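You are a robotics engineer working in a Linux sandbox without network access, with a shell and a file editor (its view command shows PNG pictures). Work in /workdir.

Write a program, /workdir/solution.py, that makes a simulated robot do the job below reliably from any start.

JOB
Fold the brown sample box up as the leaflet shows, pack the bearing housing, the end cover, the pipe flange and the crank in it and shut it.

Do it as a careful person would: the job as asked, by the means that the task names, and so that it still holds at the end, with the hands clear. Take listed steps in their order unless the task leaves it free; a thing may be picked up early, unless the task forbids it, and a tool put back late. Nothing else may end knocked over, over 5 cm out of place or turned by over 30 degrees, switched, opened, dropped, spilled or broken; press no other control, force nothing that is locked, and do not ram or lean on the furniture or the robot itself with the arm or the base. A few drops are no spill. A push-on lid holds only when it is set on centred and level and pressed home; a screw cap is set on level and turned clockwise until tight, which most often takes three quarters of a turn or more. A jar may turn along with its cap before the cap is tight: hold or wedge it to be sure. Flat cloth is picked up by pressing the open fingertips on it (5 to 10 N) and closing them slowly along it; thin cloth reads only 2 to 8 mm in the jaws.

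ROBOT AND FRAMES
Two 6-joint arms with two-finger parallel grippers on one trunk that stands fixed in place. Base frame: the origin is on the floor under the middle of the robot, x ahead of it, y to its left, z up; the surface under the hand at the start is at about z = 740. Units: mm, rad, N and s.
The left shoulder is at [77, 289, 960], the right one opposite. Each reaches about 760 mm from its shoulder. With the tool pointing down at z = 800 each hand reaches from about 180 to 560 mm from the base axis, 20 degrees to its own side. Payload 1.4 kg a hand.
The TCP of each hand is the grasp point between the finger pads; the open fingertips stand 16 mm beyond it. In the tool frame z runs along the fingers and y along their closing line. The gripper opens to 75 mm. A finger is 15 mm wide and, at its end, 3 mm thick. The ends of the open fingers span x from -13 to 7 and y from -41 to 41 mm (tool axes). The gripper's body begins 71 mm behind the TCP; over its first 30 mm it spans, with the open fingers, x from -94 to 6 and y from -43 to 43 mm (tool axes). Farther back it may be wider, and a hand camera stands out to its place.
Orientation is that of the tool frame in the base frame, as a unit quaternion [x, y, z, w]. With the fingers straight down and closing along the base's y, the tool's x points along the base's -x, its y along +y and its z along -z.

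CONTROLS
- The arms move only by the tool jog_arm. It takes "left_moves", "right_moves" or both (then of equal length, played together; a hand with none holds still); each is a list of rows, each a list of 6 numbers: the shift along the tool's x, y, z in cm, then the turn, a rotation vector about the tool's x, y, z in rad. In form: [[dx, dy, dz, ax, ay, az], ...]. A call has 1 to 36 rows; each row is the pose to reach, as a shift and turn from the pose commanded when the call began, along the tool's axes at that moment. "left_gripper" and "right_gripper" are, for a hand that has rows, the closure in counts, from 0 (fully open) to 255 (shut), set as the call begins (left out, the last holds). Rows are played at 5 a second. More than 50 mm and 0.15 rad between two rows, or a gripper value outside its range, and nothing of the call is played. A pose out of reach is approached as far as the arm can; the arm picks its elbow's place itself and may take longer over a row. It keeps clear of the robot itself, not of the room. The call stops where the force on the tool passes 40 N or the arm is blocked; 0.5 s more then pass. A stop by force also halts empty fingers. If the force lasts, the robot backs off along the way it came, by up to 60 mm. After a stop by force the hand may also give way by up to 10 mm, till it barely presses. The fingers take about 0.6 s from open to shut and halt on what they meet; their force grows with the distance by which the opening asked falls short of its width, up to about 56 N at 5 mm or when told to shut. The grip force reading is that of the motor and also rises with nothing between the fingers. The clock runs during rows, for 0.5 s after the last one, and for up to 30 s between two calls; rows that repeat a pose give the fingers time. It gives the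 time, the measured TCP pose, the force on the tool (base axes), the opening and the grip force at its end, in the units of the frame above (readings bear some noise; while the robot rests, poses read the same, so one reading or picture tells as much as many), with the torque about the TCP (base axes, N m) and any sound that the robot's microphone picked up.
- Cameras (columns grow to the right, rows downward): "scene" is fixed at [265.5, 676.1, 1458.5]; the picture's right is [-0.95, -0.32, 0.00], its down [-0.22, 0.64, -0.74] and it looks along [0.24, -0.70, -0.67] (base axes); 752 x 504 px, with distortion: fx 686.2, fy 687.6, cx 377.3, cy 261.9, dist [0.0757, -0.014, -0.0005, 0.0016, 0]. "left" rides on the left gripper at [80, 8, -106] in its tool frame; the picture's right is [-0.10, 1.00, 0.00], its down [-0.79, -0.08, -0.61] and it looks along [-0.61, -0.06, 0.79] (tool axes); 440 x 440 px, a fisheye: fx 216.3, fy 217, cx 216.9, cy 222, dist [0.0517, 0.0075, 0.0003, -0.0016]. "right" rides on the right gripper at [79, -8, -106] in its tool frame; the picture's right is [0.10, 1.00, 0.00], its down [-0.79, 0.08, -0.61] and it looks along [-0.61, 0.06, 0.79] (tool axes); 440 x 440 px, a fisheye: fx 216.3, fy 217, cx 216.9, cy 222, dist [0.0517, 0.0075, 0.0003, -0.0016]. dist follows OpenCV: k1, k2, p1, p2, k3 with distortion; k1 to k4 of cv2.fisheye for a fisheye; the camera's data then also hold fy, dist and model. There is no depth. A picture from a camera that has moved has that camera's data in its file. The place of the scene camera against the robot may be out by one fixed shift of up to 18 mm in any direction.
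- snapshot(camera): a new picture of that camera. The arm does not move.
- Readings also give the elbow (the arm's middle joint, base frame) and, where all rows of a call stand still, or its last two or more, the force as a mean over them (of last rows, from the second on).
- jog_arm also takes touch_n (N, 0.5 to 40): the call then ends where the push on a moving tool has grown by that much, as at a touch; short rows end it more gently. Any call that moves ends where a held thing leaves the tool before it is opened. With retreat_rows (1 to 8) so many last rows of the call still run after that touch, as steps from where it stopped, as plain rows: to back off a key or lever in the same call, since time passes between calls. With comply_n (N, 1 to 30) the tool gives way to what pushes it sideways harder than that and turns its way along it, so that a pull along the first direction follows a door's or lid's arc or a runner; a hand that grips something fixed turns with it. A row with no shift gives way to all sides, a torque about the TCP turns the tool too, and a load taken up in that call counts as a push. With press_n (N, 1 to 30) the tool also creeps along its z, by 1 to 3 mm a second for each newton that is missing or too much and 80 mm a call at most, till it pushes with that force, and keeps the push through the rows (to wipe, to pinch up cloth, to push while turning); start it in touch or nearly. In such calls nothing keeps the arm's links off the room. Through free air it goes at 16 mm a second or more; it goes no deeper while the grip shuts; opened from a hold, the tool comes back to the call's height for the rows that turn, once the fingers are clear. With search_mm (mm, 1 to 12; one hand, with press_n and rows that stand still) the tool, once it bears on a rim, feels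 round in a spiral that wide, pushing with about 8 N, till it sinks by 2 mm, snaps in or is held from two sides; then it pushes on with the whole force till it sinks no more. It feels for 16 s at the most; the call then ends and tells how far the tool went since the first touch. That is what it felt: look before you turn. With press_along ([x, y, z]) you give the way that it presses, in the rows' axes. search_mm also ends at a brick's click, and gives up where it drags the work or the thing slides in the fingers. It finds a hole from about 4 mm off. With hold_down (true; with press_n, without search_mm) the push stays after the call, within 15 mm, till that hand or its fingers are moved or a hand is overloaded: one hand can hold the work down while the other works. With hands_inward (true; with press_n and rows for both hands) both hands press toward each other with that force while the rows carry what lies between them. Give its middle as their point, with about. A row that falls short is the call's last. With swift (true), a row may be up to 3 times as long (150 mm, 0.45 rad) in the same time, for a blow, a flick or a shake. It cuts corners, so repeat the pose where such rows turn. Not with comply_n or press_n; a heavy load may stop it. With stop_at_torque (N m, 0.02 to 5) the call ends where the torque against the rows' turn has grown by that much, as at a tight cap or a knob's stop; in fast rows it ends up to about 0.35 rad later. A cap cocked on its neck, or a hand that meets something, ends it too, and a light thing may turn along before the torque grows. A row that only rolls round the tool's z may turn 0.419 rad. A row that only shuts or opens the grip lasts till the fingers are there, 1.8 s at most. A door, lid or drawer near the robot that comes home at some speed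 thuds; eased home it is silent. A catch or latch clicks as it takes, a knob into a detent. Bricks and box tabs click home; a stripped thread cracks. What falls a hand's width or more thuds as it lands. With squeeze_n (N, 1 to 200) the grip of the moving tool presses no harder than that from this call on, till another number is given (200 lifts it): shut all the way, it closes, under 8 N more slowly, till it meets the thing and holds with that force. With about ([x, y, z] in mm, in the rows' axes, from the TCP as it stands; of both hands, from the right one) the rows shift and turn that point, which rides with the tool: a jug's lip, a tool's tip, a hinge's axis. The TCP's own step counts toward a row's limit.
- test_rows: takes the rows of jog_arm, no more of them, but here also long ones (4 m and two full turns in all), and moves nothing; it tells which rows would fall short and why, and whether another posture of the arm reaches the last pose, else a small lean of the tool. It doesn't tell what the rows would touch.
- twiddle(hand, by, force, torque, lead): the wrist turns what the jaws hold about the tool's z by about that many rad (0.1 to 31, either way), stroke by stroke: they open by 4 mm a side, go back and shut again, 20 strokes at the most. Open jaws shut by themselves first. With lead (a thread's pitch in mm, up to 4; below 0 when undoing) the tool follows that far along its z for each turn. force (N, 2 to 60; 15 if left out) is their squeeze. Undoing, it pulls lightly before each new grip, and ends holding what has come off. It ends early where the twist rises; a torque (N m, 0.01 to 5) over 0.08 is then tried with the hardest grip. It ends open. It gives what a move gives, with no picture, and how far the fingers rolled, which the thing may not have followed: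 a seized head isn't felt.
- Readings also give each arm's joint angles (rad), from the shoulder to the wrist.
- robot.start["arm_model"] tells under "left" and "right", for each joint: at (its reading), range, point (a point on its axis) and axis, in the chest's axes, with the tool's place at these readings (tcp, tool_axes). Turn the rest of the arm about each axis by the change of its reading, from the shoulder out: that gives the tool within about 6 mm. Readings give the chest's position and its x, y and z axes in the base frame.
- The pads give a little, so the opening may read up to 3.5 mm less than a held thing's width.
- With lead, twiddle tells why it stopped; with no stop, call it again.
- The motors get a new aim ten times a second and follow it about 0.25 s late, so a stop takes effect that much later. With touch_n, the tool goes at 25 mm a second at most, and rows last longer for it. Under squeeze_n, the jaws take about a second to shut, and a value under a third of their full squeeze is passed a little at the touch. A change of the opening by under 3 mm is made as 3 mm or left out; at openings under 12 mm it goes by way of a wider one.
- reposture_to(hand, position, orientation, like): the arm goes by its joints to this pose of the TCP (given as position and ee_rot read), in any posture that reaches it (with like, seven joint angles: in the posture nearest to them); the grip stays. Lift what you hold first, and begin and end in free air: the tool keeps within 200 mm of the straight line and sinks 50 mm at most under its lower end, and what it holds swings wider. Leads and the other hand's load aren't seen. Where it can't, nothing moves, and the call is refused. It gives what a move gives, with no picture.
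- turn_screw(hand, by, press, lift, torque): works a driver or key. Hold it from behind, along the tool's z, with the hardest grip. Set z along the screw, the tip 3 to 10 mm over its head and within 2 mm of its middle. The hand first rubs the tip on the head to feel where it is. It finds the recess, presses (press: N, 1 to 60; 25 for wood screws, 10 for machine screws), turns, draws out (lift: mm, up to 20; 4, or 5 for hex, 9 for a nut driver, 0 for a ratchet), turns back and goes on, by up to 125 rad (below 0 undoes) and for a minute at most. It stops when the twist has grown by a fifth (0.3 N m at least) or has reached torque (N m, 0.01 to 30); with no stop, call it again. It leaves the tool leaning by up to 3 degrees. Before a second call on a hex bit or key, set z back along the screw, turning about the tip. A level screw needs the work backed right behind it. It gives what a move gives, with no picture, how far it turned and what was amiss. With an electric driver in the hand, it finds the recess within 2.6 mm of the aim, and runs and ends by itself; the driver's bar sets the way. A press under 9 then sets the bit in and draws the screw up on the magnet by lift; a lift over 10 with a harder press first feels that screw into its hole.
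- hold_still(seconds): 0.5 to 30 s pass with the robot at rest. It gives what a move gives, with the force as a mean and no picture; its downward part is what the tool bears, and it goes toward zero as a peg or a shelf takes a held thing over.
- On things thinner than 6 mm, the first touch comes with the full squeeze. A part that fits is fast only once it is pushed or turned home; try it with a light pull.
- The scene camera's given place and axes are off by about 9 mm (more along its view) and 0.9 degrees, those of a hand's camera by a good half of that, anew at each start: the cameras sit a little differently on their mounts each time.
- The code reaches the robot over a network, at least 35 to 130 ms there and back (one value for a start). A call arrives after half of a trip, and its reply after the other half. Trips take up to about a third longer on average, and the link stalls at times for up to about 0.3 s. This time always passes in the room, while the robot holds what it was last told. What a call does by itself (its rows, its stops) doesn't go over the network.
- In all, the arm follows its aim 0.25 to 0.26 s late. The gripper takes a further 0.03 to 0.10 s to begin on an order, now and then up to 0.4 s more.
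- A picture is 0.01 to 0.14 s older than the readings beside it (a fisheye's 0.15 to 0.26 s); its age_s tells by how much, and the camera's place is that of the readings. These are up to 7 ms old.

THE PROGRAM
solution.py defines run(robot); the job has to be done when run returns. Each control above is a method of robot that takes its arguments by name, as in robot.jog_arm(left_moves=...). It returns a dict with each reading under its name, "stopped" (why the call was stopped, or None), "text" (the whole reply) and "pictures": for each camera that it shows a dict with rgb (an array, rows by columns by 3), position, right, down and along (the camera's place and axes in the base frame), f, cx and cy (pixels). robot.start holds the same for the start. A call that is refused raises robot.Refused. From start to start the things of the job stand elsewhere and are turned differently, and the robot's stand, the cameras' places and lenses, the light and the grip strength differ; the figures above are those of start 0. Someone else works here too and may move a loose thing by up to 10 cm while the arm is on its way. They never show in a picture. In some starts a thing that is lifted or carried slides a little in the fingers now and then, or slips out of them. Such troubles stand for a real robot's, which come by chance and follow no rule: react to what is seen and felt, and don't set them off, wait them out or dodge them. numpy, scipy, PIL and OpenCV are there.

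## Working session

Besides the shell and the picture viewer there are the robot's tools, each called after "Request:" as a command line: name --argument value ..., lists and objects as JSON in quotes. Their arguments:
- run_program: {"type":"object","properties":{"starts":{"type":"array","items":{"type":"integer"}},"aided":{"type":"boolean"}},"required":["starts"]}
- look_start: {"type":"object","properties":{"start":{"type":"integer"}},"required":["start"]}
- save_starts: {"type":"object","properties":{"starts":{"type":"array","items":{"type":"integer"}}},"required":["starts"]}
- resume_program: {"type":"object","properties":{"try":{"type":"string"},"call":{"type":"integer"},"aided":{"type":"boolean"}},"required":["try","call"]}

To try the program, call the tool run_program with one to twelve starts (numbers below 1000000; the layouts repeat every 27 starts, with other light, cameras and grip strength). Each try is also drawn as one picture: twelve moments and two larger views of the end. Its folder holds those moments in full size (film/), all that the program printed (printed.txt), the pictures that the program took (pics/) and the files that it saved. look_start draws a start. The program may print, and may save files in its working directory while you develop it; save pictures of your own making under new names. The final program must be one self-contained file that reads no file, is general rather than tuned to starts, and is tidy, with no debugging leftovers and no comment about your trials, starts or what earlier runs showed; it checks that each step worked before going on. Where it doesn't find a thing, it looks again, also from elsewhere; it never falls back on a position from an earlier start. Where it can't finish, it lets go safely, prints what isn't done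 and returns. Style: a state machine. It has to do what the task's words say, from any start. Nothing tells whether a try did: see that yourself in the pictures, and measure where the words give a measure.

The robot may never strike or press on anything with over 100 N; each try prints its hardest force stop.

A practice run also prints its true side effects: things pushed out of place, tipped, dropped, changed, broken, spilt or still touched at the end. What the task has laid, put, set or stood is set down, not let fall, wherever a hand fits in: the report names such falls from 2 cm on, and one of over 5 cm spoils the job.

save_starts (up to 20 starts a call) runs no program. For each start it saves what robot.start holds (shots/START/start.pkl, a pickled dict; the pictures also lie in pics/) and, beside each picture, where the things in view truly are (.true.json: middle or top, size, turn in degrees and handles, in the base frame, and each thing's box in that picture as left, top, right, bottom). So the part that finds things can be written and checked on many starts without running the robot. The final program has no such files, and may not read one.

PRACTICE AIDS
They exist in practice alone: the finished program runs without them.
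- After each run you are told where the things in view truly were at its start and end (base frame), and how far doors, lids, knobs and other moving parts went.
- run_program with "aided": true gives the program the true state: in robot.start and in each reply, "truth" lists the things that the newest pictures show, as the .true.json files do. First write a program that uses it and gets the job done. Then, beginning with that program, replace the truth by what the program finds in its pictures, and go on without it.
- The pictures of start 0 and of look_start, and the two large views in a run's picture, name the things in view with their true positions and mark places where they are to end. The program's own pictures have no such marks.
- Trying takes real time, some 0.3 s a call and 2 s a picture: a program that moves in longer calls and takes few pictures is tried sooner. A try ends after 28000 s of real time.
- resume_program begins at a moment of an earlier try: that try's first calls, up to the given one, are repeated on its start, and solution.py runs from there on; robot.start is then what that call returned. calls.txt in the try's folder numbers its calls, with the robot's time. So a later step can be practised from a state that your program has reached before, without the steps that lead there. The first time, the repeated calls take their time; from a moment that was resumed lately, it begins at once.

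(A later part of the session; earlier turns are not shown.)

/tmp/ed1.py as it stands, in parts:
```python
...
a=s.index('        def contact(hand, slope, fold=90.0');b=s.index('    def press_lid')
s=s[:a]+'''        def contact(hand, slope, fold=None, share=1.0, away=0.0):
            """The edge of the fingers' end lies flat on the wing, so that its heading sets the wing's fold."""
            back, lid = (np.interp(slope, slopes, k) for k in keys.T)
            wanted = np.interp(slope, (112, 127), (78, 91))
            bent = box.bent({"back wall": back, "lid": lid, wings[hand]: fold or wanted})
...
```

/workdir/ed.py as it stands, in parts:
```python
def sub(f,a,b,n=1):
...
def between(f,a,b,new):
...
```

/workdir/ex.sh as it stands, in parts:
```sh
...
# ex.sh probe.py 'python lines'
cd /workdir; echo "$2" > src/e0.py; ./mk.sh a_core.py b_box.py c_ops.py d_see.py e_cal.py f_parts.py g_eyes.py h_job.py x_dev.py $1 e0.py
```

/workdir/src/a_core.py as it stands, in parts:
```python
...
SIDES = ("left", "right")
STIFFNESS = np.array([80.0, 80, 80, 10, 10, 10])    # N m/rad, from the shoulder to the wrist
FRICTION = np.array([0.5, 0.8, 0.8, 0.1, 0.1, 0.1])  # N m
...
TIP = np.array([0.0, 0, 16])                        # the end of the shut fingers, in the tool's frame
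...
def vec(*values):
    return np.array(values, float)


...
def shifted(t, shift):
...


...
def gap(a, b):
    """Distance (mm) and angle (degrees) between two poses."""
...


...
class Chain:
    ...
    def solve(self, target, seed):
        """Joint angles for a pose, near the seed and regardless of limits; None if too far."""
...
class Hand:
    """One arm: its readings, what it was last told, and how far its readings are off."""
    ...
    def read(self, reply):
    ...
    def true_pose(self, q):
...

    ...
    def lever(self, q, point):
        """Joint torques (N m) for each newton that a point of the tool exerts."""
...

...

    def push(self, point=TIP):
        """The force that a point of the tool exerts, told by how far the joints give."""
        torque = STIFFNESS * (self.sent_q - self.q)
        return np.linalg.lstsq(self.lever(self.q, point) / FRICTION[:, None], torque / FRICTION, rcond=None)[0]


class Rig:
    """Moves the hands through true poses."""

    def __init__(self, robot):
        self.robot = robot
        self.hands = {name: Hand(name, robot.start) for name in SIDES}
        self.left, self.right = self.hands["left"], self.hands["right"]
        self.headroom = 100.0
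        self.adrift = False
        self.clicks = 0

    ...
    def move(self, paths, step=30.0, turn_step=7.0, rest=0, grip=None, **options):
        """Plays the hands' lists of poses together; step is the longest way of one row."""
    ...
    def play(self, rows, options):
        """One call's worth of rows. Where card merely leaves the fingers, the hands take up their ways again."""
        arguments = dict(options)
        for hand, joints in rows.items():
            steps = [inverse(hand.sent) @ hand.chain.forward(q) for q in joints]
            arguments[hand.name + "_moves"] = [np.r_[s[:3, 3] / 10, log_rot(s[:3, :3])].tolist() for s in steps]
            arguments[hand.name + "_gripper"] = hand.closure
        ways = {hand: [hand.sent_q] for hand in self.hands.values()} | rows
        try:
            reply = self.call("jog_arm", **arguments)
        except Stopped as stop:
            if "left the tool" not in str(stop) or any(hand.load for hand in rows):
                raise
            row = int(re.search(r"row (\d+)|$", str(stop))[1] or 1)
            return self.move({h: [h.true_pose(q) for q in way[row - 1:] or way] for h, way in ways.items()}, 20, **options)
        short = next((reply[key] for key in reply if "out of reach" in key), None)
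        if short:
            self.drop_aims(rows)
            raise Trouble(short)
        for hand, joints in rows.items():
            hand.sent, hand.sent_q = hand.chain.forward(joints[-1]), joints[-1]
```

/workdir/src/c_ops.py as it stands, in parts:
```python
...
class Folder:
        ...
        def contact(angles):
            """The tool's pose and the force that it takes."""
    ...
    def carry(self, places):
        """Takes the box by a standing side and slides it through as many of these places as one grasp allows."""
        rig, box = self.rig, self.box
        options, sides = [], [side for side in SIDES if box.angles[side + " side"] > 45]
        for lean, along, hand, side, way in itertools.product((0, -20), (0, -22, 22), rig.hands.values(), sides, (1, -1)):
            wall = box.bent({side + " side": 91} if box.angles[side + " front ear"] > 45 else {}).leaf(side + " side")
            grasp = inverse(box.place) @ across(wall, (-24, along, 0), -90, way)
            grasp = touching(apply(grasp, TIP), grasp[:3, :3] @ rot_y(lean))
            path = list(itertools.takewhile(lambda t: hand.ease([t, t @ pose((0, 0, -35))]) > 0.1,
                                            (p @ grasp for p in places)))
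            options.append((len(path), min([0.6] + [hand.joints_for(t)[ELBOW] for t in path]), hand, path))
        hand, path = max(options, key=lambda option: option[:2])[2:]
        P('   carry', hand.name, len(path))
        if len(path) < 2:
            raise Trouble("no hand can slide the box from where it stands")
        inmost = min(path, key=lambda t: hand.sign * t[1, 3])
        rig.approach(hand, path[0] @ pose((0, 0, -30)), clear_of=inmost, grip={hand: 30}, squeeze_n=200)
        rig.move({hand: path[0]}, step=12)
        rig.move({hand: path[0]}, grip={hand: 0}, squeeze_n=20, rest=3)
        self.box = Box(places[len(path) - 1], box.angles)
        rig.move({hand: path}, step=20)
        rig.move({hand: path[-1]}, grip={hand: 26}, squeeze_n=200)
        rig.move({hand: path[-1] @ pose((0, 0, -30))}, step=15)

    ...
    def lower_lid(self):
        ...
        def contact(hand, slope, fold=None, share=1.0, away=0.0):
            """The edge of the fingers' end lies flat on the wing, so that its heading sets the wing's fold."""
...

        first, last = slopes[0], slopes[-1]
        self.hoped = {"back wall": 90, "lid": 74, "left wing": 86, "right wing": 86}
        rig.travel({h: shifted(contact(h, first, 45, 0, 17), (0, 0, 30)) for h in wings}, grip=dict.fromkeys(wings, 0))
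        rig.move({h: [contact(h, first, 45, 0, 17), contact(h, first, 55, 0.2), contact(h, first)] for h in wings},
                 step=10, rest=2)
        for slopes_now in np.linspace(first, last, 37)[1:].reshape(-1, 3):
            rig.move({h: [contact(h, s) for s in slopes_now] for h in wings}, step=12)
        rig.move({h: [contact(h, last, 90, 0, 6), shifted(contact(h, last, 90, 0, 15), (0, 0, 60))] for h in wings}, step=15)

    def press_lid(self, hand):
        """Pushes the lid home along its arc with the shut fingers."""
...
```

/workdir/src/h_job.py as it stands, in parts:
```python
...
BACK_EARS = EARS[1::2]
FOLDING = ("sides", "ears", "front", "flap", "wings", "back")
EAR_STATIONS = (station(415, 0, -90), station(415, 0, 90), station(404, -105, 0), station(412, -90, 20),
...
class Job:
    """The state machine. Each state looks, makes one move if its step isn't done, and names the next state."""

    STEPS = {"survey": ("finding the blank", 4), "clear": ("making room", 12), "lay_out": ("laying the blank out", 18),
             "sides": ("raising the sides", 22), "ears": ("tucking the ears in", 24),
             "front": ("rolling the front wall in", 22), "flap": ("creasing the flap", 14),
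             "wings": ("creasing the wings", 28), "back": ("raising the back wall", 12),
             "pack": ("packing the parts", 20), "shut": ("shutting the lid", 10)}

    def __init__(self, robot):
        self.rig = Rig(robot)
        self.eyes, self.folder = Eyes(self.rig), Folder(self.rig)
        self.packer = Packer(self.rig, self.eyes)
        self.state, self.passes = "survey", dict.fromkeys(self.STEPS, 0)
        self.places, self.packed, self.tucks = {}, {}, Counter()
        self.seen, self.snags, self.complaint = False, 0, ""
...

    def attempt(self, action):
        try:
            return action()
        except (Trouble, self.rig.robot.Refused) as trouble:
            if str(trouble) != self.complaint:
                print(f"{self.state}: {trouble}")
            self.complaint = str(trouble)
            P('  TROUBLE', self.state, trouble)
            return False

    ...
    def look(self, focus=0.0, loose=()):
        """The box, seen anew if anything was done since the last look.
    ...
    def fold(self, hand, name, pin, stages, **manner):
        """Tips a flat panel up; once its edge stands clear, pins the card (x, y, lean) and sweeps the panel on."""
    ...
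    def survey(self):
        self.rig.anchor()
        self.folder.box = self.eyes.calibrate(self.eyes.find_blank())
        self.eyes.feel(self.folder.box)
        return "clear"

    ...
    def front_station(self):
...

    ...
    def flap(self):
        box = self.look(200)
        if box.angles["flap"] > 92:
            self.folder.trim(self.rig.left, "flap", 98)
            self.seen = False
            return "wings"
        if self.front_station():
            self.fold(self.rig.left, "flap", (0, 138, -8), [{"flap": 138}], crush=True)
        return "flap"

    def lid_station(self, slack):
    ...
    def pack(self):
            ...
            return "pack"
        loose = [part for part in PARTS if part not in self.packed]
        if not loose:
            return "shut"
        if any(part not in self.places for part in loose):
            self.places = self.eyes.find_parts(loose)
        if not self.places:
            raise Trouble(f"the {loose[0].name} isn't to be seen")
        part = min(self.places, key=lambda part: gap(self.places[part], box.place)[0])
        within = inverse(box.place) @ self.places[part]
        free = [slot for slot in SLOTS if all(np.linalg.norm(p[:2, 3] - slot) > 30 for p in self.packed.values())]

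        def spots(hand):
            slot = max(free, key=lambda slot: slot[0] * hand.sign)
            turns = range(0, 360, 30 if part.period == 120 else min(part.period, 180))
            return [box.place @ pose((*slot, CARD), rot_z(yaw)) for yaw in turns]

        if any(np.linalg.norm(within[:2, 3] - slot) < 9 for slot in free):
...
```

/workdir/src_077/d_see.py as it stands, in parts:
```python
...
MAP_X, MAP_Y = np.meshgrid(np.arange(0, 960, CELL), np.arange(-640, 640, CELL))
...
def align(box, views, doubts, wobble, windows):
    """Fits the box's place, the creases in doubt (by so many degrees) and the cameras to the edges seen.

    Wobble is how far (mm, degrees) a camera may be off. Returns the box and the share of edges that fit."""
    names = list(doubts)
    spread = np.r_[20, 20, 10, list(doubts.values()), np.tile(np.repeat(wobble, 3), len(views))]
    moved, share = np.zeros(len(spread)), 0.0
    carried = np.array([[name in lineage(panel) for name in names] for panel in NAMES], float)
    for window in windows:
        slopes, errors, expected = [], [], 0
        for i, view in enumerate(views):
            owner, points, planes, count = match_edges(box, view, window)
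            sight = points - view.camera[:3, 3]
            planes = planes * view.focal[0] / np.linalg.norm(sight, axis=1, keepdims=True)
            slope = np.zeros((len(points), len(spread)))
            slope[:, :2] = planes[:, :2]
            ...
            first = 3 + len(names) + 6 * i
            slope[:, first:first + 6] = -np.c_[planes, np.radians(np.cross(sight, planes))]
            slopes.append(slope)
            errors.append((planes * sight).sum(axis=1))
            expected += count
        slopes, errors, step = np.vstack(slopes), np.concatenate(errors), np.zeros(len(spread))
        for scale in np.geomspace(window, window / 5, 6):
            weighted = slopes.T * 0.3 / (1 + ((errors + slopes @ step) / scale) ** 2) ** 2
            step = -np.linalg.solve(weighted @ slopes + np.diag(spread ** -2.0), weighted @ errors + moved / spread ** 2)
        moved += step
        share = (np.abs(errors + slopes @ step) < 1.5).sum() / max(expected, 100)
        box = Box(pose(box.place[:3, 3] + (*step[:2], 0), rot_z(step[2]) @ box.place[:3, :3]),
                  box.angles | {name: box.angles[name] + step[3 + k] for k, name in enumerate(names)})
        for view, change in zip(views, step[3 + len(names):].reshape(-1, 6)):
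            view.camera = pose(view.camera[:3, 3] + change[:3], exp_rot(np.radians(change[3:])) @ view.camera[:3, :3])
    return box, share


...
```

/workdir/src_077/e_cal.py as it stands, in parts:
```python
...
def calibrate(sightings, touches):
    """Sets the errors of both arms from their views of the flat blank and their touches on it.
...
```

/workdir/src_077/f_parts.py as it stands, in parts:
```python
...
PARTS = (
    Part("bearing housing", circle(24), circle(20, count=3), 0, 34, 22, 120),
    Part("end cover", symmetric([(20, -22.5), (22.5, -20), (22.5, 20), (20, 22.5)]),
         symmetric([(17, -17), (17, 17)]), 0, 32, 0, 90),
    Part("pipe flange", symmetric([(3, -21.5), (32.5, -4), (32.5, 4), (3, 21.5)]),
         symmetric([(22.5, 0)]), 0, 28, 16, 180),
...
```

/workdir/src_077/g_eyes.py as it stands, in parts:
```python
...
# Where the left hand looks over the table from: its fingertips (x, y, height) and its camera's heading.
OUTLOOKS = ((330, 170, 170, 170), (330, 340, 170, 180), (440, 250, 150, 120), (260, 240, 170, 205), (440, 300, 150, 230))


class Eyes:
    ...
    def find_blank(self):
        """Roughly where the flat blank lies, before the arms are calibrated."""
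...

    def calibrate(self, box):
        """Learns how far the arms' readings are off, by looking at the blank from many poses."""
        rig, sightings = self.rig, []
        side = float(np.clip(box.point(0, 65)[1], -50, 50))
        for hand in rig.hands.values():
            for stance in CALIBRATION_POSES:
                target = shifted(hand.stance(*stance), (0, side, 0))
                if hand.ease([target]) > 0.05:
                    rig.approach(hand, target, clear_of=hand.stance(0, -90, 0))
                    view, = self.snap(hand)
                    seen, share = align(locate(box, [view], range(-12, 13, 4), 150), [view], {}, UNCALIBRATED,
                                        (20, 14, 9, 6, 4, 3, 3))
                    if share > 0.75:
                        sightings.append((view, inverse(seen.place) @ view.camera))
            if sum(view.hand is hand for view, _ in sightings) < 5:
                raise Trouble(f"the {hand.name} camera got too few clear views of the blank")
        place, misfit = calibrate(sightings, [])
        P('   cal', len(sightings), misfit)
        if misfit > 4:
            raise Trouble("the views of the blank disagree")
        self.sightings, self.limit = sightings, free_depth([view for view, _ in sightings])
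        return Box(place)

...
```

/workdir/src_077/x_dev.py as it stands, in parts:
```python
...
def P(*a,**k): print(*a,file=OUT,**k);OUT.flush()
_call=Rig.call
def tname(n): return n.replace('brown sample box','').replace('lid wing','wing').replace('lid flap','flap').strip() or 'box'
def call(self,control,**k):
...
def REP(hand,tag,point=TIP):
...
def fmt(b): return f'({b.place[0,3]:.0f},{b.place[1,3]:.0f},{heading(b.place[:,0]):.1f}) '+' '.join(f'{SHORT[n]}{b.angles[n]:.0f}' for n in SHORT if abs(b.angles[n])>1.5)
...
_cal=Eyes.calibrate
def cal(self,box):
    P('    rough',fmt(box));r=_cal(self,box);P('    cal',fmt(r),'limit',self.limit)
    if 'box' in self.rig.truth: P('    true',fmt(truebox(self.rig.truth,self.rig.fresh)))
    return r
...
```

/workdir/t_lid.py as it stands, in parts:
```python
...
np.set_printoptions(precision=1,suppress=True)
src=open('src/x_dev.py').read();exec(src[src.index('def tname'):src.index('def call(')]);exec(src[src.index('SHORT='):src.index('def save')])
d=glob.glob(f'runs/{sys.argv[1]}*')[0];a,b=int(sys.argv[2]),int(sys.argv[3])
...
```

```bash
cd /workdir; cp -r src src_078; cat ed.py; cat > /tmp/e.py <<'E'
from ed import *
sub('h_job.py','''FOLDING = ("sides", "ears", "front", "flap", "wings", "back")''','''FOLDING = ("sides", "ears", "front", "flap", "trim", "wings", "back")''')
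sub('h_job.py','''             "wings": ("creasing the wings", 28), "back": ("raising the back wall", 12),
             "pack": ("packing the parts", 20), "shut": ("shutting the lid", 10)}''','''             "trim": ("setting the flap", 6), "wings": ("creasing the wings", 28),
             "back": ("raising the back wall", 12), "pack": ("packing the parts", 20),
             "shut": ("shutting the lid", 10)}''')
sub('h_job.py','''        box = self.look(200)
        if box.angles["flap"] > 92:
            self.folder.trim(self.rig.left, "flap", 98)
            self.seen = False
            return "wings"
        if self.front_station():
            self.fold(self.rig.left, "flap", (0, 138, -8), [{"flap": 138}], crush=True)
        return "flap"
''','''        if self.look(200).angles["flap"] > 92:
            return "trim"
        if self.front_station():
            self.fold(self.rig.left, "flap", (0, 138, -8), [{"flap": 138}], crush=True)
        return "flap"

    def trim(self):
        """Leaves the flap just past square; one that is square would land on top of the front wall."""
        angle = self.look(200).angles["flap"]
        if 98.5 < angle < 102.5 or angle > 95 and self.passes["trim"] > 3:
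            return "wings"
        self.folder.trim(self.rig.left, "flap", 98.5)
        return "trim"
''')
sub('h_job.py','''        part = min(self.places, key=lambda part: gap(self.places[part], box.place)[0])
''','''        part = min(self.places, key=PARTS.index)
''')
sub('h_job.py','''self.eyes.calibrate(self.eyes.find_blank())''','''self.eyes.calibrate(self.eyes.find_blank(), tolerance=3 + self.passes["survey"])''')
sub('g_eyes.py','''    def calibrate(self, box):''','''    def calibrate(self, box, tolerance):''')
sub('g_eyes.py','''        if misfit > 4:''','''        if misfit > tolerance:''')
sub('x_dev.py','''def cal(self,box):
    P('    rough',fmt(box));r=_cal(self,box)''','''def cal(self,box,tolerance):
    P('    rough',fmt(box));r=_cal(self,box,tolerance)''')
E
PYTHONPATH=/workdir python3 /tmp/e.py
cat > final.sh <<'E'
#!/bin/bash
# builds the clean program into $1 (default solution.py)
cd /workdir/src; out=${1:-/workdir/solution.py}
cat a_core.py b_box.py c_ops.py d_see.py e_cal.py f_parts.py g_eyes.py h_job.py | grep -v '^ *\(P\|REP\)(' > $out
python3 -m py_compile $out && python3 /workdir/lint.py $out
E
cat > lint.py <<'E'
import ast,sys,builtins,re,collections
s=open(sys.argv[1]).read();t=ast.parse(s)
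for i,l in enumerate(s.split('\n'),1):
    if len(l)>120: print('long',i,len(l),l.strip()[:70])
    if l.rstrip()!=l: print('trail',i)
words=collections.Counter(re.findall(r'[A-Za-z_]\w*',s))
for n in ast.walk(t):
    if isinstance(n,(ast.FunctionDef,ast.ClassDef)) and words[n.name]<2: print('unused def',n.name)
    if isinstance(n,ast.FunctionDef):
        st={x.id for x in ast.walk(n) if isinstance(x,ast.Name) and isinstance(x.ctx,ast.Store)}|{a.arg for a in n.args.args}
        ld={x.id for x in ast.walk(n) if isinstance(x,ast.Name) and isinstance(x.ctx,ast.Load)}
        for v in st-ld-{'_','self'}: print('unused var',n.name,v)
    if isinstance(n,ast.Attribute) and isinstance(n.ctx,ast.Store):
        if not any(isinstance(m,ast.Attribute) and m.attr==n.attr and isinstance(m.ctx,ast.Load) for m in ast.walk(t)): print('unused attr',n.attr)
stored={x.id for x in ast.walk(t) if isinstance(x,ast.Name) and isinstance(x.ctx,ast.Store)}|{n.name for n in ast.walk(t) if isinstance(n,(ast.FunctionDef,ast.ClassDef))}|{a.arg for a in ast.walk(t) if isinstance(a,ast.arg)}|{(a.asname or a.name) for a in ast.walk(t) if isinstance(a,ast.alias)}|{n.name for n in ast.walk(t) if isinstance(n,ast.ExceptHandler)}
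loaded={x.id for x in ast.walk(t) if isinstance(x,ast.Name) and isinstance(x.ctx,ast.Load)}
print('undefined',loaded-stored-set(dir(builtins)))
print('unused globals',[x.id for n in t.body if isinstance(n,ast.Assign) for tg in n.targets for x in ast.walk(tg) if isinstance(x,ast.Name) and x.id not in loaded],[a.name for a in ast.walk(t) if isinstance(a,ast.alias) and a.name.split('.')[0] not in loaded and a.asname not in loaded])
print(len(s.split('\n')),'lines')
E
chmod +x final.sh; ./final.sh /tmp/clean.py
```

```text
def sub(f,a,b,n=1):
    s=open('/workdir/src/'+f).read();assert s.count(a)>=1,(f,a);open('/workdir/src/'+f,'w').write(s.replace(a,b,n))
def between(f,a,b,new):
    s=open('/workdir/src/'+f).read();i=s.index(a);j=s.index(b,i) if b else len(s);open('/workdir/src/'+f,'w').write(s[:i]+new+s[j:])
long 390 123 return self.move({h: [h.true_pose(q) for q in way[row - 1:] or way] fo
long 882 122 for lean, along, hand, side, way in itertools.product((0, -20), (0, -2
long 963 125 rig.move({h: [contact(h, last, 90, 0, 6), shifted(contact(h, last, 90,
long 1214 121 step = -np.linalg.solve(weighted @ slopes + np.diag(spread ** -2.0), w
long 1410 121 OUTLOOKS = ((330, 170, 170, 170), (330, 340, 170, 180), (440, 250, 150
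unused attr force
undefined set()
unused globals ['MAP_CORNER'] []
1928 lines
```

```bash
cd /workdir; python3 - <<'E'
import ast
s=open('/tmp/clean.py').read();t=ast.parse(s)
attrs={n.attr for n in ast.walk(t) if isinstance(n,ast.Attribute)}
names={n.id for n in ast.walk(t) if isinstance(n,ast.Name)}
for c in t.body:
    if isinstance(c,ast.ClassDef):
        for f in c.body:
            if isinstance(f,ast.FunctionDef) and f.name not in attrs and not f.name.startswith('__'): print(c.name,f.name)
    if isinstance(c,ast.FunctionDef) and c.name not in names: print(c.name)
E
grep -n 'FRICTION\|\.force\b\|MAP_CORNER' src/*.py *.py | grep -v '^solution' | cut -c1-140
```

```text
Hand push
Job survey
Job clear
Job lay_out
Job sides
Job ears
Job front
Job flap
Job wings
Job back
Job pack
Job shut
run
src/a_core.py:16:FRICTION = np.array([0.5, 0.8, 0.8, 0.1, 0.1, 0.1])  # N m
src/a_core.py:230:        self.force = np.array(reply.get(name + "_mean force", reply[name + "_contact_force"]))
src/a_core.py:290:        return np.linalg.lstsq(self.lever(self.q, point) / FRICTION[:, None], torque / FRICTION, rcond=None)[0]
src/d_see.py:8:MAP_CORNER = vec(MAP_X[0, 0], MAP_Y[0, 0])
```

```bash
cd /workdir; cat > /tmp/e.py <<'E'
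from ed import *
sub('a_core.py','''FRICTION = np.array([0.5, 0.8, 0.8, 0.1, 0.1, 0.1])  # N m
''','')
sub('a_core.py','''        self.force = np.array(reply.get(name + "_mean force", reply[name + "_contact_force"]))
''','')
between('a_core.py','''
    def push(self, point=TIP):''','''

class Rig:''','')
sub('x_dev.py','''_call=Rig.call
''','''FRICTION=np.array([0.5,0.8,0.8,0.1,0.1,0.1])
def _push(self,point=TIP): return np.linalg.lstsq(self.lever(self.q,point)/FRICTION[:,None],STIFFNESS*(self.sent_q-self.q)/FRICTION,rcond=None)[0]
Hand.push=_push
_call=Rig.call
''')
sub('d_see.py','''MAP_CORNER = vec(MAP_X[0, 0], MAP_Y[0, 0])
''','')
sub('a_core.py','''            return self.move({h: [h.true_pose(q) for q in way[row - 1:] or way] for h, way in ways.items()}, 20, **options)
''','''            remaining = {h: [h.true_pose(q) for q in way[row - 1:] or way] for h, way in ways.items()}
            return self.move(remaining, step=20, **options)
''')
sub('c_ops.py','''        options, sides = [], [side for side in SIDES if box.angles[side + " side"] > 45]
        for lean, along, hand, side, way in itertools.product((0, -20), (0, -22, 22), rig.hands.values(), sides, (1, -1)):
''','''        options, hands, sides = [], rig.hands.values(), [side for side in SIDES if box.angles[side + " side"] > 45]
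        for lean, along, hand, side, way in itertools.product((0, -20), (0, -22, 22), hands, sides, (1, -1)):
''')
sub('c_ops.py','''        rig.move({h: [contact(h, last, 90, 0, 6), shifted(contact(h, last, 90, 0, 15), (0, 0, 60))] for h in wings}, step=15)
''','''        rig.move({h: [contact(h, last, 90, 0, 6), shifted(contact(h, last, 90, 0, 15), (0, 0, 60))] for h in wings},
                 step=15)
''')
sub('d_see.py','''            step = -np.linalg.solve(weighted @ slopes + np.diag(spread ** -2.0), weighted @ errors + moved / spread ** 2)
''','''            step = -np.linalg.solve(weighted @ slopes + prior, weighted @ errors + prior @ moved)
''')
sub('d_see.py','''    moved, share = np.zeros(len(spread)), 0.0
''','''    prior, moved, share = np.diag(spread ** -2.0), np.zeros(len(spread)), 0.0
''')
sub('g_eyes.py','''OUTLOOKS = ((330, 170, 170, 170), (330, 340, 170, 180), (440, 250, 150, 120), (260, 240, 170, 205), (440, 300, 150, 230))''','''OUTLOOKS = ((330, 170, 170, 170), (330, 340, 170, 180), (440, 250, 150, 120), (260, 240, 170, 205),
            (440, 300, 150, 230))''')
sub('h_job.py','''    def attempt(self, action):
        try:
            return action()
        except (Trouble, self.rig.robot.Refused) as trouble:
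''','''    def attempt(self, action):
        """What the action returns, or False if it failed: a stop, a refusal, or pictures that made no sense."""
        try:
            return action()
        except Exception as trouble:
''')
sub('h_job.py','''            P('  TROUBLE', self.state, trouble)
''','''            P('  TROUBLE', self.state, trouble, '' if isinstance(trouble, Trouble) else 'Error ' + traceback.format_exc())
''')
E
PYTHONPATH=/workdir python3 /tmp/e.py; ./final.sh; grep -n 'P(\|print' solution.py; sed -n 270,290p solution.py
```

```text
undefined set()
unused globals [] []
1924 lines
1643:                print("Not done:", ", ".join(self.STEPS[state][0] for state in left))
1666:                print(f"{self.state}: {trouble}")
        r = rot_x(self.sign * about_x) @ rot_y(about_y) @ pointing_down(self.sign * facing)
        return pose(vec(x, self.sign * y, TABLE + height) - r @ TIP, r)

    def lever(self, q, point):
        """Joint torques (N m) for each newton that a point of the tool exerts."""
        tool, axes, points = self.chain.frames(q + self.offsets)
        return np.cross(axes, apply(tool, point) - points) / 1000

    def pressing(self, target, force, point=TIP):
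        """The aim that makes the soft joints exert a force while the tool is at the target."""
        q = self.joints_for(target)
        if q is None:
            raise Trouble(f"the {self.name} hand can't reach {target[:3, 3].round()}")
        return self.true_pose(q + self.lever(q, point) @ force / STIFFNESS)


class Rig:
    """Moves the hands through true poses."""

    def __init__(self, robot):
        self.robot = robot
```

Request:
run_program --starts '[216,217,218,219,220,221,222,223,224,225,226,227]' --aided false

```text
start 216: the program ran to its end; ended at 1271 s after 719 calls; force stops 0; side effects: none; picture: runs/079_start216/film.png
truly, at the start (base frame, mm): brown sample box middle [490.0, -25.0, 741.0], turned -12.0 degrees; bearing housing middle [252.0, 84.0, 751.0], turned -4.0 degrees; brown sample box inside top [491.0, -23.0, 743.0], turned -12.0 degrees; end cover middle [369.0, 235.0, 751.0], turned -147.0 degrees; pipe flange middle [335.0, -271.0, 752.0], turned 144.0 degrees; crank middle [207.0, -166.0, 751.0], turned 96.0 degrees; brown sample box left front ear middle [357.0, -97.0, 741.0], turned to 0.0 degrees (shut 90.0, open 0.0); brown sample box inner wall middle [462.0, -164.0, 741.0], turned to 0.0 degrees (shut 90.0, open 0.0); brown sample box wall top middle [466.0, -142.0, 741.0], turned to 0.0 degrees (shut 90.0, open 0.0); brown sample box front wall middle [471.0, -119.0, 741.0], turned to -0.0 degrees (shut 90.0, open 0.0); brown sample box left back ear middle [396.0, 92.0, 741.0], turned to 0.0 degrees (shut 90.0, open 0.0); brown sample box left side middle [377.0, -2.0, 741.0], turned to 0.0 degrees (shut 90.0, open 0.0); brown sample box left lid wing middle [424.0, 182.0, 741.0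], turned to 0.0 degrees (shut 90.0, open 0.0); brown sample box right front ear middle [584.0, -144.0, 741.0], turned to 0.0 degrees (shut 90.0, open 0.0); brown sample box back wall middle [510.0, 69.0, 741.0], turned to -0.0 degrees (shut 90.0, open 0.0); brown sample box right side middle [604.0, -49.0, 741.0], turned to 0.0 degrees (shut 90.0, open 0.0)
truly, at the end (base frame, mm): brown sample box inside top [404.0, 4.0, 743.0], turned 90.0 degrees; brown sample box right side middle [405.0, 101.0, 761.0], turned to 91.2 degrees (shut 90.0, open 0.0); brown sample box right lid wing middle [403.0, 97.0, 762.0], turned to 87.4 degrees (shut 90.0, open 0.0); brown sample box left side middle [406.0, -92.0, 761.0], turned to 91.3 degrees (shut 90.0, open 0.0); brown sample box back wall middle [330.0, 4.0, 761.0], turned to 90.7 degrees (shut 90.0, open 0.0); brown sample box lid middle [401.0, 4.0, 777.0], turned to 92.1 degrees (shut 90.0, open 0.0); brown sample box wall top middle [479.0, 5.0, 781.0], turned to 80.4 degrees (shut 90.0, open 0.0); brown sample box inner wall middle [476.0, 5.0, 763.0], turned to 98.4 degrees (shut 90.0, open 0.0); brown sample box front wall middle [483.0, 5.0, 761.0], turned to 89.3 degrees (shut 90.0, open 0.0)
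truly, parts that move: brown sample box left front ear turns from 90 (shut) to 0 (open) degrees: 0 at the start, -78.9 to 152.9 on the way, 89.5 at the end; brown sample box inner wall turns from 90 (shut) to 0 (open) degrees: 0 at the start, 0 to 110 on the way, 98.4 at the end; brown sample box wall top turns from 90 (shut) to 0 (open) degrees: 0 at the start, -0.9 to 98.3 on the way, 80.4 at the end; brown sample box front wall turns from 90 (shut) to 0 (open) degrees: -0 at the start, -0.7 to 91.5 on the way, 89.3 at the end; brown sample box left back ear turns from 90 (shut) to 0 (open) degrees: 0 at the start, -78.9 to 160.5 on the way, 92.4 at the end; brown sample box left side turns from 90 (shut) to 0 (open) degrees: 0 at the start, 0 to 160.8 on the way, 91.3 at the end; brown sample box left lid wing turns from 90 (shut) to 0 (open) degrees: 0 at the start, 0 to 93.6 on the way, 87.4 at the end; brown sample box right front ear turns from 90 (shut) to 0 (open) degrees: 0 at the start, -77.6 to 153.5 on the way, 89.5 at the end

start 217: the program ran to its end; ended at 1328 s after 752 calls; force stops 1, the hardest at 40 N; side effects: none; picture: runs/079_start217/film.png
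truly, at the start (base frame, mm): brown sample box middle [361.0, -174.0, 741.0], turned -20.0 degrees; bearing housing middle [337.0, 145.0, 751.0], turned -132.0 degrees; brown sample box inside top [361.0, -172.0, 743.0], turned -20.0 degrees; end cover middle [231.0, 170.0, 751.0], turned 13.0 degrees; pipe flange middle [298.0, -516.0, 752.0], turned 79.0 degrees; crank middle [315.0, -405.0, 751.0], turned -72.0 degrees; brown sample box left back ear middle [284.0, -45.0, 741.0], turned to 0.0 degrees (shut 90.0, open 0.0); brown sample box left lid wing middle [324.0, 41.0, 741.0], turned to 0.0 degrees (shut 90.0, open 0.0); brown sample box inner wall middle [313.0, -307.0, 741.0], turned to 0.0 degrees (shut 90.0, open 0.0); brown sample box wall top middle [321.0, -286.0, 741.0], turned to 0.0 degrees (shut 90.0, open 0.0); brown sample box left side middle [251.0, -135.0, 741.0], turned to 0.0 degrees (shut 90.0, open 0.0); brown sample box front wall middle [328.0, -264.0, 741.0], turned to -0.0 degrees (shut 90.0, open 0.0); brown sample box back wall middle [393.0, -83.0, 741.0], turned to -0.0 degrees (shut 90.0, open 0.0); brown sample box right front ear middle [437.0, -304.0, 741.0], turned to 0.0 degrees (shut 90.0, open 0.0); brown sample box lid middle [423.0, 3.0, 741.0], turned to 0.0 degrees (shut 90.0, open 0.0); brown sample box lid flap middle [452.0, 84.0, 741.0], turned to 0.0 degrees (shut 90.0, open 0.0)
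truly, at the end (base frame, mm): brown sample box inside top [428.0, 0.0, 743.0], turned 91.0 degrees; brown sample box right side middle [428.0, 96.0, 761.0], turned to 90.1 degrees (shut 90.0, open 0.0); brown sample box right lid wing middle [425.0, 93.0, 762.0], turned to 87.2 degrees (shut 90.0, open 0.0); brown sample box left side middle [432.0, -96.0, 761.0], turned to 91.1 degrees (shut 90.0, open 0.0); brown sample box back wall middle [354.0, -2.0, 761.0], turned to 90.6 degrees (shut 90.0, open 0.0); brown sample box lid middle [425.0, 0.0, 777.0], turned to 92.2 degrees (shut 90.0, open 0.0); brown sample box wall top middle [504.0, 2.0, 781.0], turned to 81.3 degrees (shut 90.0, open 0.0); brown sample box inner wall middle [500.0, 1.0, 762.0], turned to 97.5 degrees (shut 90.0, open 0.0); brown sample box front wall middle [507.0, 2.0, 761.0], turned to 89.3 degrees (shut 90.0, open 0.0)
truly, parts that move: brown sample box left back ear turns from 90 (shut) to 0 (open) degrees: 0 at the start, -77.9 to 156.3 on the way, 90 at the end; brown sample box left lid wing turns from 90 (shut) to 0 (open) degrees: 0 at the start, 0 to 95.5 on the way, 87.3 at the end; brown sample box inner wall turns from 90 (shut) to 0 (open) degrees: 0 at the start, 0 to 109 on the way, 97.5 at the end; brown sample box wall top turns from 90 (shut) to 0 (open) degrees: 0 at the start, -1 to 97.9 on the way, 81.3 at the end; brown sample box left side turns from 90 (shut) to 0 (open) degrees: 0 at the start, 0 to 160.4 on the way, 91.1 at the end; brown sample box front wall turns from 90 (shut) to 0 (open) degrees: -0 at the start, -0.7 to 91 on the way, 89.3 at the end; brown sample box back wall turns from 90 (shut) to 0 (open) degrees: -0 at the start, -0.3 to 90.6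 on the way, 90.6 at the end; brown sample box right front ear turns from 90 (shut) to 0 (open) degrees: 0 at the start, -77.4 to 149.5 on the way, 89.5 at the end
sides: stopped in row 4 (left hand): the force on the tool passed its limit at 40 N (the readings are from after the stop); the commanded pose is now the measured one
pack: the pipe flange isn't in the fingers

start 218: the program ran to its end; ended at 1230 s after 711 calls; force stops 0; side effects: none; picture: runs/079_start218/film.png
truly, at the start (base frame, mm): brown sample box middle [379.0, -55.0, 741.0], turned -94.0 degrees; bearing housing middle [506.0, 171.0, 751.0], turned 130.0 degrees; brown sample box inside top [381.0, -55.0, 743.0], turned -94.0 degrees; end cover middle [377.0, 226.0, 751.0], turned -162.0 degrees; pipe flange middle [398.0, -441.0, 752.0], turned 98.0 degrees; crank middle [301.0, -272.0, 751.0], turned -31.0 degrees; brown sample box right side middle [371.0, -171.0, 741.0], turned to 0.0 degrees (shut 90.0, open 0.0); brown sample box right front ear middle [274.0, -164.0, 741.0], turned to 0.0 degrees (shut 90.0, open 0.0); brown sample box left front ear middle [290.0, 68.0, 741.0], turned to 0.0 degrees (shut 90.0, open 0.0); brown sample box left side middle [387.0, 61.0, 741.0], turned to 0.0 degrees (shut 90.0, open 0.0); brown sample box right back ear middle [466.0, -177.0, 741.0], turned to 0.0 degrees (shut 90.0, open 0.0); brown sample box front wall middle [283.0, -48.0, 741.0], turned to -0.0 degrees (shut 90.0, open 0.0); brown sample box wall top middle [260.0, -47.0, 741.0], turned to 0.0 degrees (shut 90.0, open 0.0); brown sample box left back ear middle [482.0, 54.0, 741.0], turned to 0.0 degrees (shut 90.0, open 0.0); brown sample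 box inner wall middle [238.0, -45.0, 741.0], turned to 0.0 degrees (shut 90.0, open 0.0); brown sample box back wall middle [475.0, -62.0, 741.0], turned to -0.0 degrees (shut 90.0, open 0.0)
truly, at the end (base frame, mm): brown sample box inside top [426.0, 4.0, 743.0], turned 90.0 degrees; brown sample box left side middle [427.0, -93.0, 761.0], turned to 91.2 degrees (shut 90.0, open 0.0); brown sample box right side middle [428.0, 100.0, 761.0], turned to 91.1 degrees (shut 90.0, open 0.0); brown sample box right lid wing middle [425.0, 96.0, 762.0], turned to 87.3 degrees (shut 90.0, open 0.0); brown sample box back wall middle [351.0, 4.0, 761.0], turned to 90.7 degrees (shut 90.0, open 0.0); brown sample box lid middle [423.0, 4.0, 777.0], turned to 92.0 degrees (shut 90.0, open 0.0); brown sample box wall top middle [501.0, 3.0, 781.0], turned to 80.7 degrees (shut 90.0, open 0.0); brown sample box inner wall middle [497.0, 3.0, 762.0], turned to 98.1 degrees (shut 90.0, open 0.0); brown sample box front wall middle [504.0, 3.0, 761.0], turned to 89.3 degrees (shut 90.0, open 0.0)
truly, parts that move: brown sample box right side turns from 90 (shut) to 0 (open) degrees: 0 at the start, 0 to 159.8 on the way, 91.1 at the end; brown sample box right front ear turns from 90 (shut) to 0 (open) degrees: 0 at the start, -76.1 to 153.2 on the way, 89.5 at the end; brown sample box left front ear turns from 90 (shut) to 0 (open) degrees: 0 at the start, -77.6 to 150.5 on the way, 89.5 at the end; brown sample box left side turns from 90 (shut) to 0 (open) degrees: 0 at the start, 0 to 160.3 on the way, 91.2 at the end; brown sample box right back ear turns from 90 (shut) to 0 (open) degrees: 0 at the start, -76 to 165.3 on the way, 95.3 at the end; brown sample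 box front wall turns from 90 (shut) to 0 (open) degrees: -0 at the start, -0.7 to 91.4 on the way, 89.3 at the end; brown sample box wall top turns from 90 (shut) to 0 (open) degrees: 0 at the start, -1.3 to 98.6 on the way, 80.7 at the end; brown sample box left back ear turns from 90 (shut) to 0 (open) degrees: 0 at the start, -77.5 to 160.7 on the way, 93.3 at the end
survey: the views of the blank disagree

start 219: the program ran to its end; ended at 1232 s after 714 calls; force stops 0; side effects: none; picture: runs/079_start219/film.png
truly, at the start (base frame, mm): brown sample box middle [411.0, -25.0, 741.0], turned -83.0 degrees; bearing housing middle [277.0, 190.0, 751.0], turned -87.0 degrees; brown sample box inside top [413.0, -25.0, 743.0], turned -83.0 degrees; end cover middle [433.0, 278.0, 751.0], turned 3.0 degrees; pipe flange middle [459.0, -294.0, 752.0], turned -11.0 degrees; crank middle [296.0, -242.0, 751.0], turned 163.0 degrees; brown sample box right front ear middle [330.0, -153.0, 741.0], turned to 0.0 degrees (shut 90.0, open 0.0); brown sample box left front ear middle [299.0, 77.0, 741.0], turned to 0.0 degrees (shut 90.0, open 0.0); brown sample box right side middle [426.0, -140.0, 741.0], turned to 0.0 degrees (shut 90.0, open 0.0); brown sample box left side middle [396.0, 90.0, 741.0], turned to 0.0 degrees (shut 90.0, open 0.0); brown sample box front wall middle [316.0, -38.0, 741.0], turned to -0.0 degrees (shut 90.0, open 0.0); brown sample box wall top middle [293.0, -40.0, 741.0], turned to 0.0 degrees (shut 90.0, open 0.0); brown sample box inner wall middle [271.0, -43.0, 741.0], turned to 0.0 degrees (shut 90.0, open 0.0); brown sample box right back ear middle [521.0, -127.0, 741.0], turned to 0.0 degrees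 (shut 90.0, open 0.0); brown sample box left back ear middle [491.0, 102.0, 741.0], turned to 0.0 degrees (shut 90.0, open 0.0); brown sample box back wall middle [507.0, -12.0, 741.0], turned to -0.0 degrees (shut 90.0, open 0.0)
truly, at the end (base frame, mm): brown sample box inside top [416.0, -9.0, 743.0], turned 89.0 degrees; brown sample box left side middle [415.0, -105.0, 761.0], turned to 91.2 degrees (shut 90.0, open 0.0); brown sample box right side middle [420.0, 87.0, 761.0], turned to 90.9 degrees (shut 90.0, open 0.0); brown sample box right lid wing middle [417.0, 84.0, 762.0], turned to 87.3 degrees (shut 90.0, open 0.0); brown sample box back wall middle [341.0, -7.0, 761.0], turned to 90.7 degrees (shut 90.0, open 0.0); brown sample box lid middle [413.0, -9.0, 777.0], turned to 92.0 degrees (shut 90.0, open 0.0); brown sample box wall top middle [491.0, -11.0, 781.0], turned to 80.9 degrees (shut 90.0, open 0.0); brown sample box inner wall middle [487.0, -11.0, 762.0], turned to 97.9 degrees (shut 90.0, open 0.0); brown sample box front wall middle [494.0, -11.0, 761.0], turned to 89.3 degrees (shut 90.0, open 0.0)
truly, parts that move: brown sample box right front ear turns from 90 (shut) to 0 (open) degrees: 0 at the start, -78.7 to 149.9 on the way, 89.5 at the end; brown sample box left front ear turns from 90 (shut) to 0 (open) degrees: 0 at the start, -77.8 to 151.1 on the way, 89.5 at the end; brown sample box right side turns from 90 (shut) to 0 (open) degrees: 0 at the start, 0 to 160.6 on the way, 90.9 at the end; brown sample box left side turns from 90 (shut) to 0 (open) degrees: 0 at the start, 0 to 160.3 on the way, 91.2 at the end; brown sample box front wall turns from 90 (shut) to 0 (open) degrees: -0 at the start, -0.8 to 91.3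 on the way, 89.3 at the end; brown sample box wall top turns from 90 (shut) to 0 (open) degrees: 0 at the start, -1.5 to 98.2 on the way, 80.9 at the end; brown sample box inner wall turns from 90 (shut) to 0 (open) degrees: 0 at the start, 0 to 109.7 on the way, 97.9 at the end; brown sample box right back ear turns from 90 (shut) to 0 (open) degrees: 0 at the start, -78.7 to 162.8 on the way, 93.9 at the end
pack: stopped in row 6 (right hand): the held thing left the tool; the commanded pose is now the measured one

start 220: the program ran to its end; ended at 1296 s after 729 calls; force stops 0; side effects: none; picture: runs/079_start220/film.png
truly, at the start (base frame, mm): brown sample box middle [488.0, -46.0, 741.0], turned -24.0 degrees; bearing housing middle [601.0, 327.0, 751.0], turned 164.0 degrees; brown sample box inside top [489.0, -44.0, 743.0], turned -24.0 degrees; end cover middle [389.0, 234.0, 751.0], turned -32.0 degrees; pipe flange middle [494.0, -272.0, 752.0], turned 156.0 degrees; crank middle [348.0, -251.0, 751.0], turned 153.0 degrees; brown sample box inner wall middle [430.0, -174.0, 741.0], turned to 0.0 degrees (shut 90.0, open 0.0); brown sample box wall top middle [439.0, -154.0, 741.0], turned to 0.0 degrees (shut 90.0, open 0.0); brown sample box left front ear middle [342.0, -86.0, 741.0], turned to 0.0 degrees (shut 90.0, open 0.0); brown sample box front wall middle [448.0, -133.0, 741.0], turned to -0.0 degrees (shut 90.0, open 0.0); brown sample box left side middle [383.0, 3.0, 741.0], turned to 0.0 degrees (shut 90.0, open 0.0); brown sample box right front ear middle [553.0, -182.0, 741.0], turned to 0.0 degrees (shut 90.0, open 0.0); brown sample box right side middle [594.0, -94.0, 741.0], turned to 0.0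 degrees (shut 90.0, open 0.0); brown sample box left back ear middle [423.0, 89.0, 741.0], turned to 0.0 degrees (shut 90.0, open 0.0); brown sample box back wall middle [528.0, 42.0, 741.0], turned to -0.0 degrees (shut 90.0, open 0.0); brown sample box right back ear middle [633.0, -7.0, 741.0], turned to 0.0 degrees (shut 90.0, open 0.0)
truly, at the end (base frame, mm): brown sample box inside top [427.0, -7.0, 743.0], turned 90.0 degrees; brown sample box right side middle [429.0, 90.0, 761.0], turned to 90.1 degrees (shut 90.0, open 0.0); brown sample box right lid wing middle [426.0, 86.0, 762.0], turned to 87.2 degrees (shut 90.0, open 0.0); brown sample box left side middle [429.0, -103.0, 761.0], turned to 91.3 degrees (shut 90.0, open 0.0); brown sample box back wall middle [352.0, -7.0, 761.0], turned to 90.6 degrees (shut 90.0, open 0.0); brown sample box lid middle [424.0, -7.0, 777.0], turned to 92.2 degrees (shut 90.0, open 0.0); brown sample box wall top middle [502.0, -7.0, 781.0], turned to 80.8 degrees (shut 90.0, open 0.0); brown sample box inner wall middle [499.0, -7.0, 762.0], turned to 98.0 degrees (shut 90.0, open 0.0); brown sample box front wall middle [506.0, -7.0, 761.0], turned to 89.3 degrees (shut 90.0, open 0.0)
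truly, parts that move: brown sample box inner wall turns from 90 (shut) to 0 (open) degrees: 0 at the start, 0 to 109.1 on the way, 98 at the end; brown sample box wall top turns from 90 (shut) to 0 (open) degrees: 0 at the start, -1.2 to 98.1 on the way, 80.8 at the end; brown sample box left front ear turns from 90 (shut) to 0 (open) degrees: 0 at the start, -76.6 to 155.3 on the way, 89.5 at the end; brown sample box front wall turns from 90 (shut) to 0 (open) degrees: -0 at the start, -0.7 to 91.4 on the way, 89.3 at the end; brown sample box left side turns from 90 (shut) to 0 (open) degrees: 0 at the start, 0 to 160 on the way, 91.3 at the end; brown sample box right front ear turns from 90 (shut) to 0 (open) degrees: 0 at the start, -77.2 to 149.8 on the way, 89.5 at the end; brown sample box right side turns from 90 (shut) to 0 (open) degrees: 0 at the start, 0 to 160.1 on the way, 90.1 at the end; brown sample box left back ear turns from 90 (shut) to 0 (open) degrees: 0 at the start, -76.6 to 156.8 on the way, 90.3 at the end

start 221: the program ran to its end; ended at 1095 s after 634 calls; force stops 0; side effects: none; picture: runs/079_start221/film.png
truly, at the start (base frame, mm): brown sample box middle [319.0, -66.0, 741.0], turned -91.0 degrees; bearing housing middle [402.0, 181.0, 751.0], turned -33.0 degrees; brown sample box inside top [321.0, -66.0, 743.0], turned -91.0 degrees; end cover middle [466.0, 354.0, 751.0], turned -11.0 degrees; pipe flange middle [337.0, -258.0, 752.0], turned -80.0 degrees; crank middle [380.0, -385.0, 751.0], turned 5.0 degrees; brown sample box right side middle [318.0, -182.0, 741.0], turned to 0.0 degrees (shut 90.0, open 0.0); brown sample box right back ear middle [413.0, -183.0, 741.0], turned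 to 0.0 degrees (shut 90.0, open 0.0); brown sample box left side middle [320.0, 50.0, 741.0], turned to 0.0 degrees (shut 90.0, open 0.0); brown sample box right front ear middle [220.0, -181.0, 741.0], turned to 0.0 degrees (shut 90.0, open 0.0); brown sample box back wall middle [415.0, -67.0, 741.0], turned to -0.0 degrees (shut 90.0, open 0.0); brown sample box left front ear middle [223.0, 51.0, 741.0], turned to 0.0 degrees (shut 90.0, open 0.0); brown sample box left back ear middle [416.0, 49.0, 741.0], turned to 0.0 degrees (shut 90.0, open 0.0); brown sample box right lid wing middle [508.0, -175.0, 741.0], turned to 0.0 degrees (shut 90.0, open 0.0); brown sample box front wall middle [223.0, -65.0, 741.0], turned to -0.0 degrees (shut 90.0, open 0.0); brown sample box wall top middle [200.0, -65.0, 741.0], turned to 0.0 degrees (shut 90.0, open 0.0)
truly, at the end (base frame, mm): brown sample box inside top [409.0, 3.0, 743.0], turned 90.0 degrees; brown sample box right side middle [411.0, 99.0, 761.0], turned to 91.2 degrees (shut 90.0, open 0.0); brown sample box right lid wing middle [408.0, 96.0, 762.0], turned to 87.4 degrees (shut 90.0, open 0.0); brown sample box left side middle [410.0, -93.0, 761.0], turned to 90.7 degrees (shut 90.0, open 0.0); brown sample box back wall middle [334.0, 4.0, 761.0], turned to 90.8 degrees (shut 90.0, open 0.0); brown sample box lid middle [406.0, 3.0, 777.0], turned to 92.0 degrees (shut 90.0, open 0.0); brown sample box wall top middle [484.0, 3.0, 781.0], turned to 80.9 degrees (shut 90.0, open 0.0); brown sample box inner wall middle [480.0, 3.0, 762.0], turned to 98.0 degrees (shut 90.0, open 0.0); brown sample box front wall middle [487.0, 3.0, 761.0], turned to 89.3 degrees (shut 90.0, open 0.0)
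truly, parts that move: brown sample box right side turns from 90 (shut) to 0 (open) degrees: 0 at the start, 0 to 160.7 on the way, 91.2 at the end; brown sample box right back ear turns from 90 (shut) to 0 (open) degrees: 0 at the start, -78.9 to 163.4 on the way, 94.2 at the end; brown sample box left side turns from 90 (shut) to 0 (open) degrees: 0 at the start, 0 to 160.5 on the way, 90.7 at the end; brown sample box right front ear turns from 90 (shut) to 0 (open) degrees: 0 at the start, -78.9 to 154.8 on the way, 89.5 at the end; brown sample box back wall turns from 90 (shut) to 0 (open) degrees: -0 at the start, -0.4 to 90.8 on the way, 90.8 at the end; brown sample box left front ear turns from 90 (shut) to 0 (open) degrees: 0 at the start, -78.6 to 148.5 on the way, 89.5 at the end; brown sample box left back ear turns from 90 (shut) to 0 (open) degrees: 0 at the start, -78.5 to 163 on the way, 93.8 at the end; brown sample box right lid wing turns from 90 (shut) to 0 (open) degrees: 0 at the start, 0 to 94.8 on the way, 87.4 at the end

start 222: the program ran to its end; ended at 1260 s after 687 calls; force stops 0; side effects: none; picture: runs/079_start222/film.png
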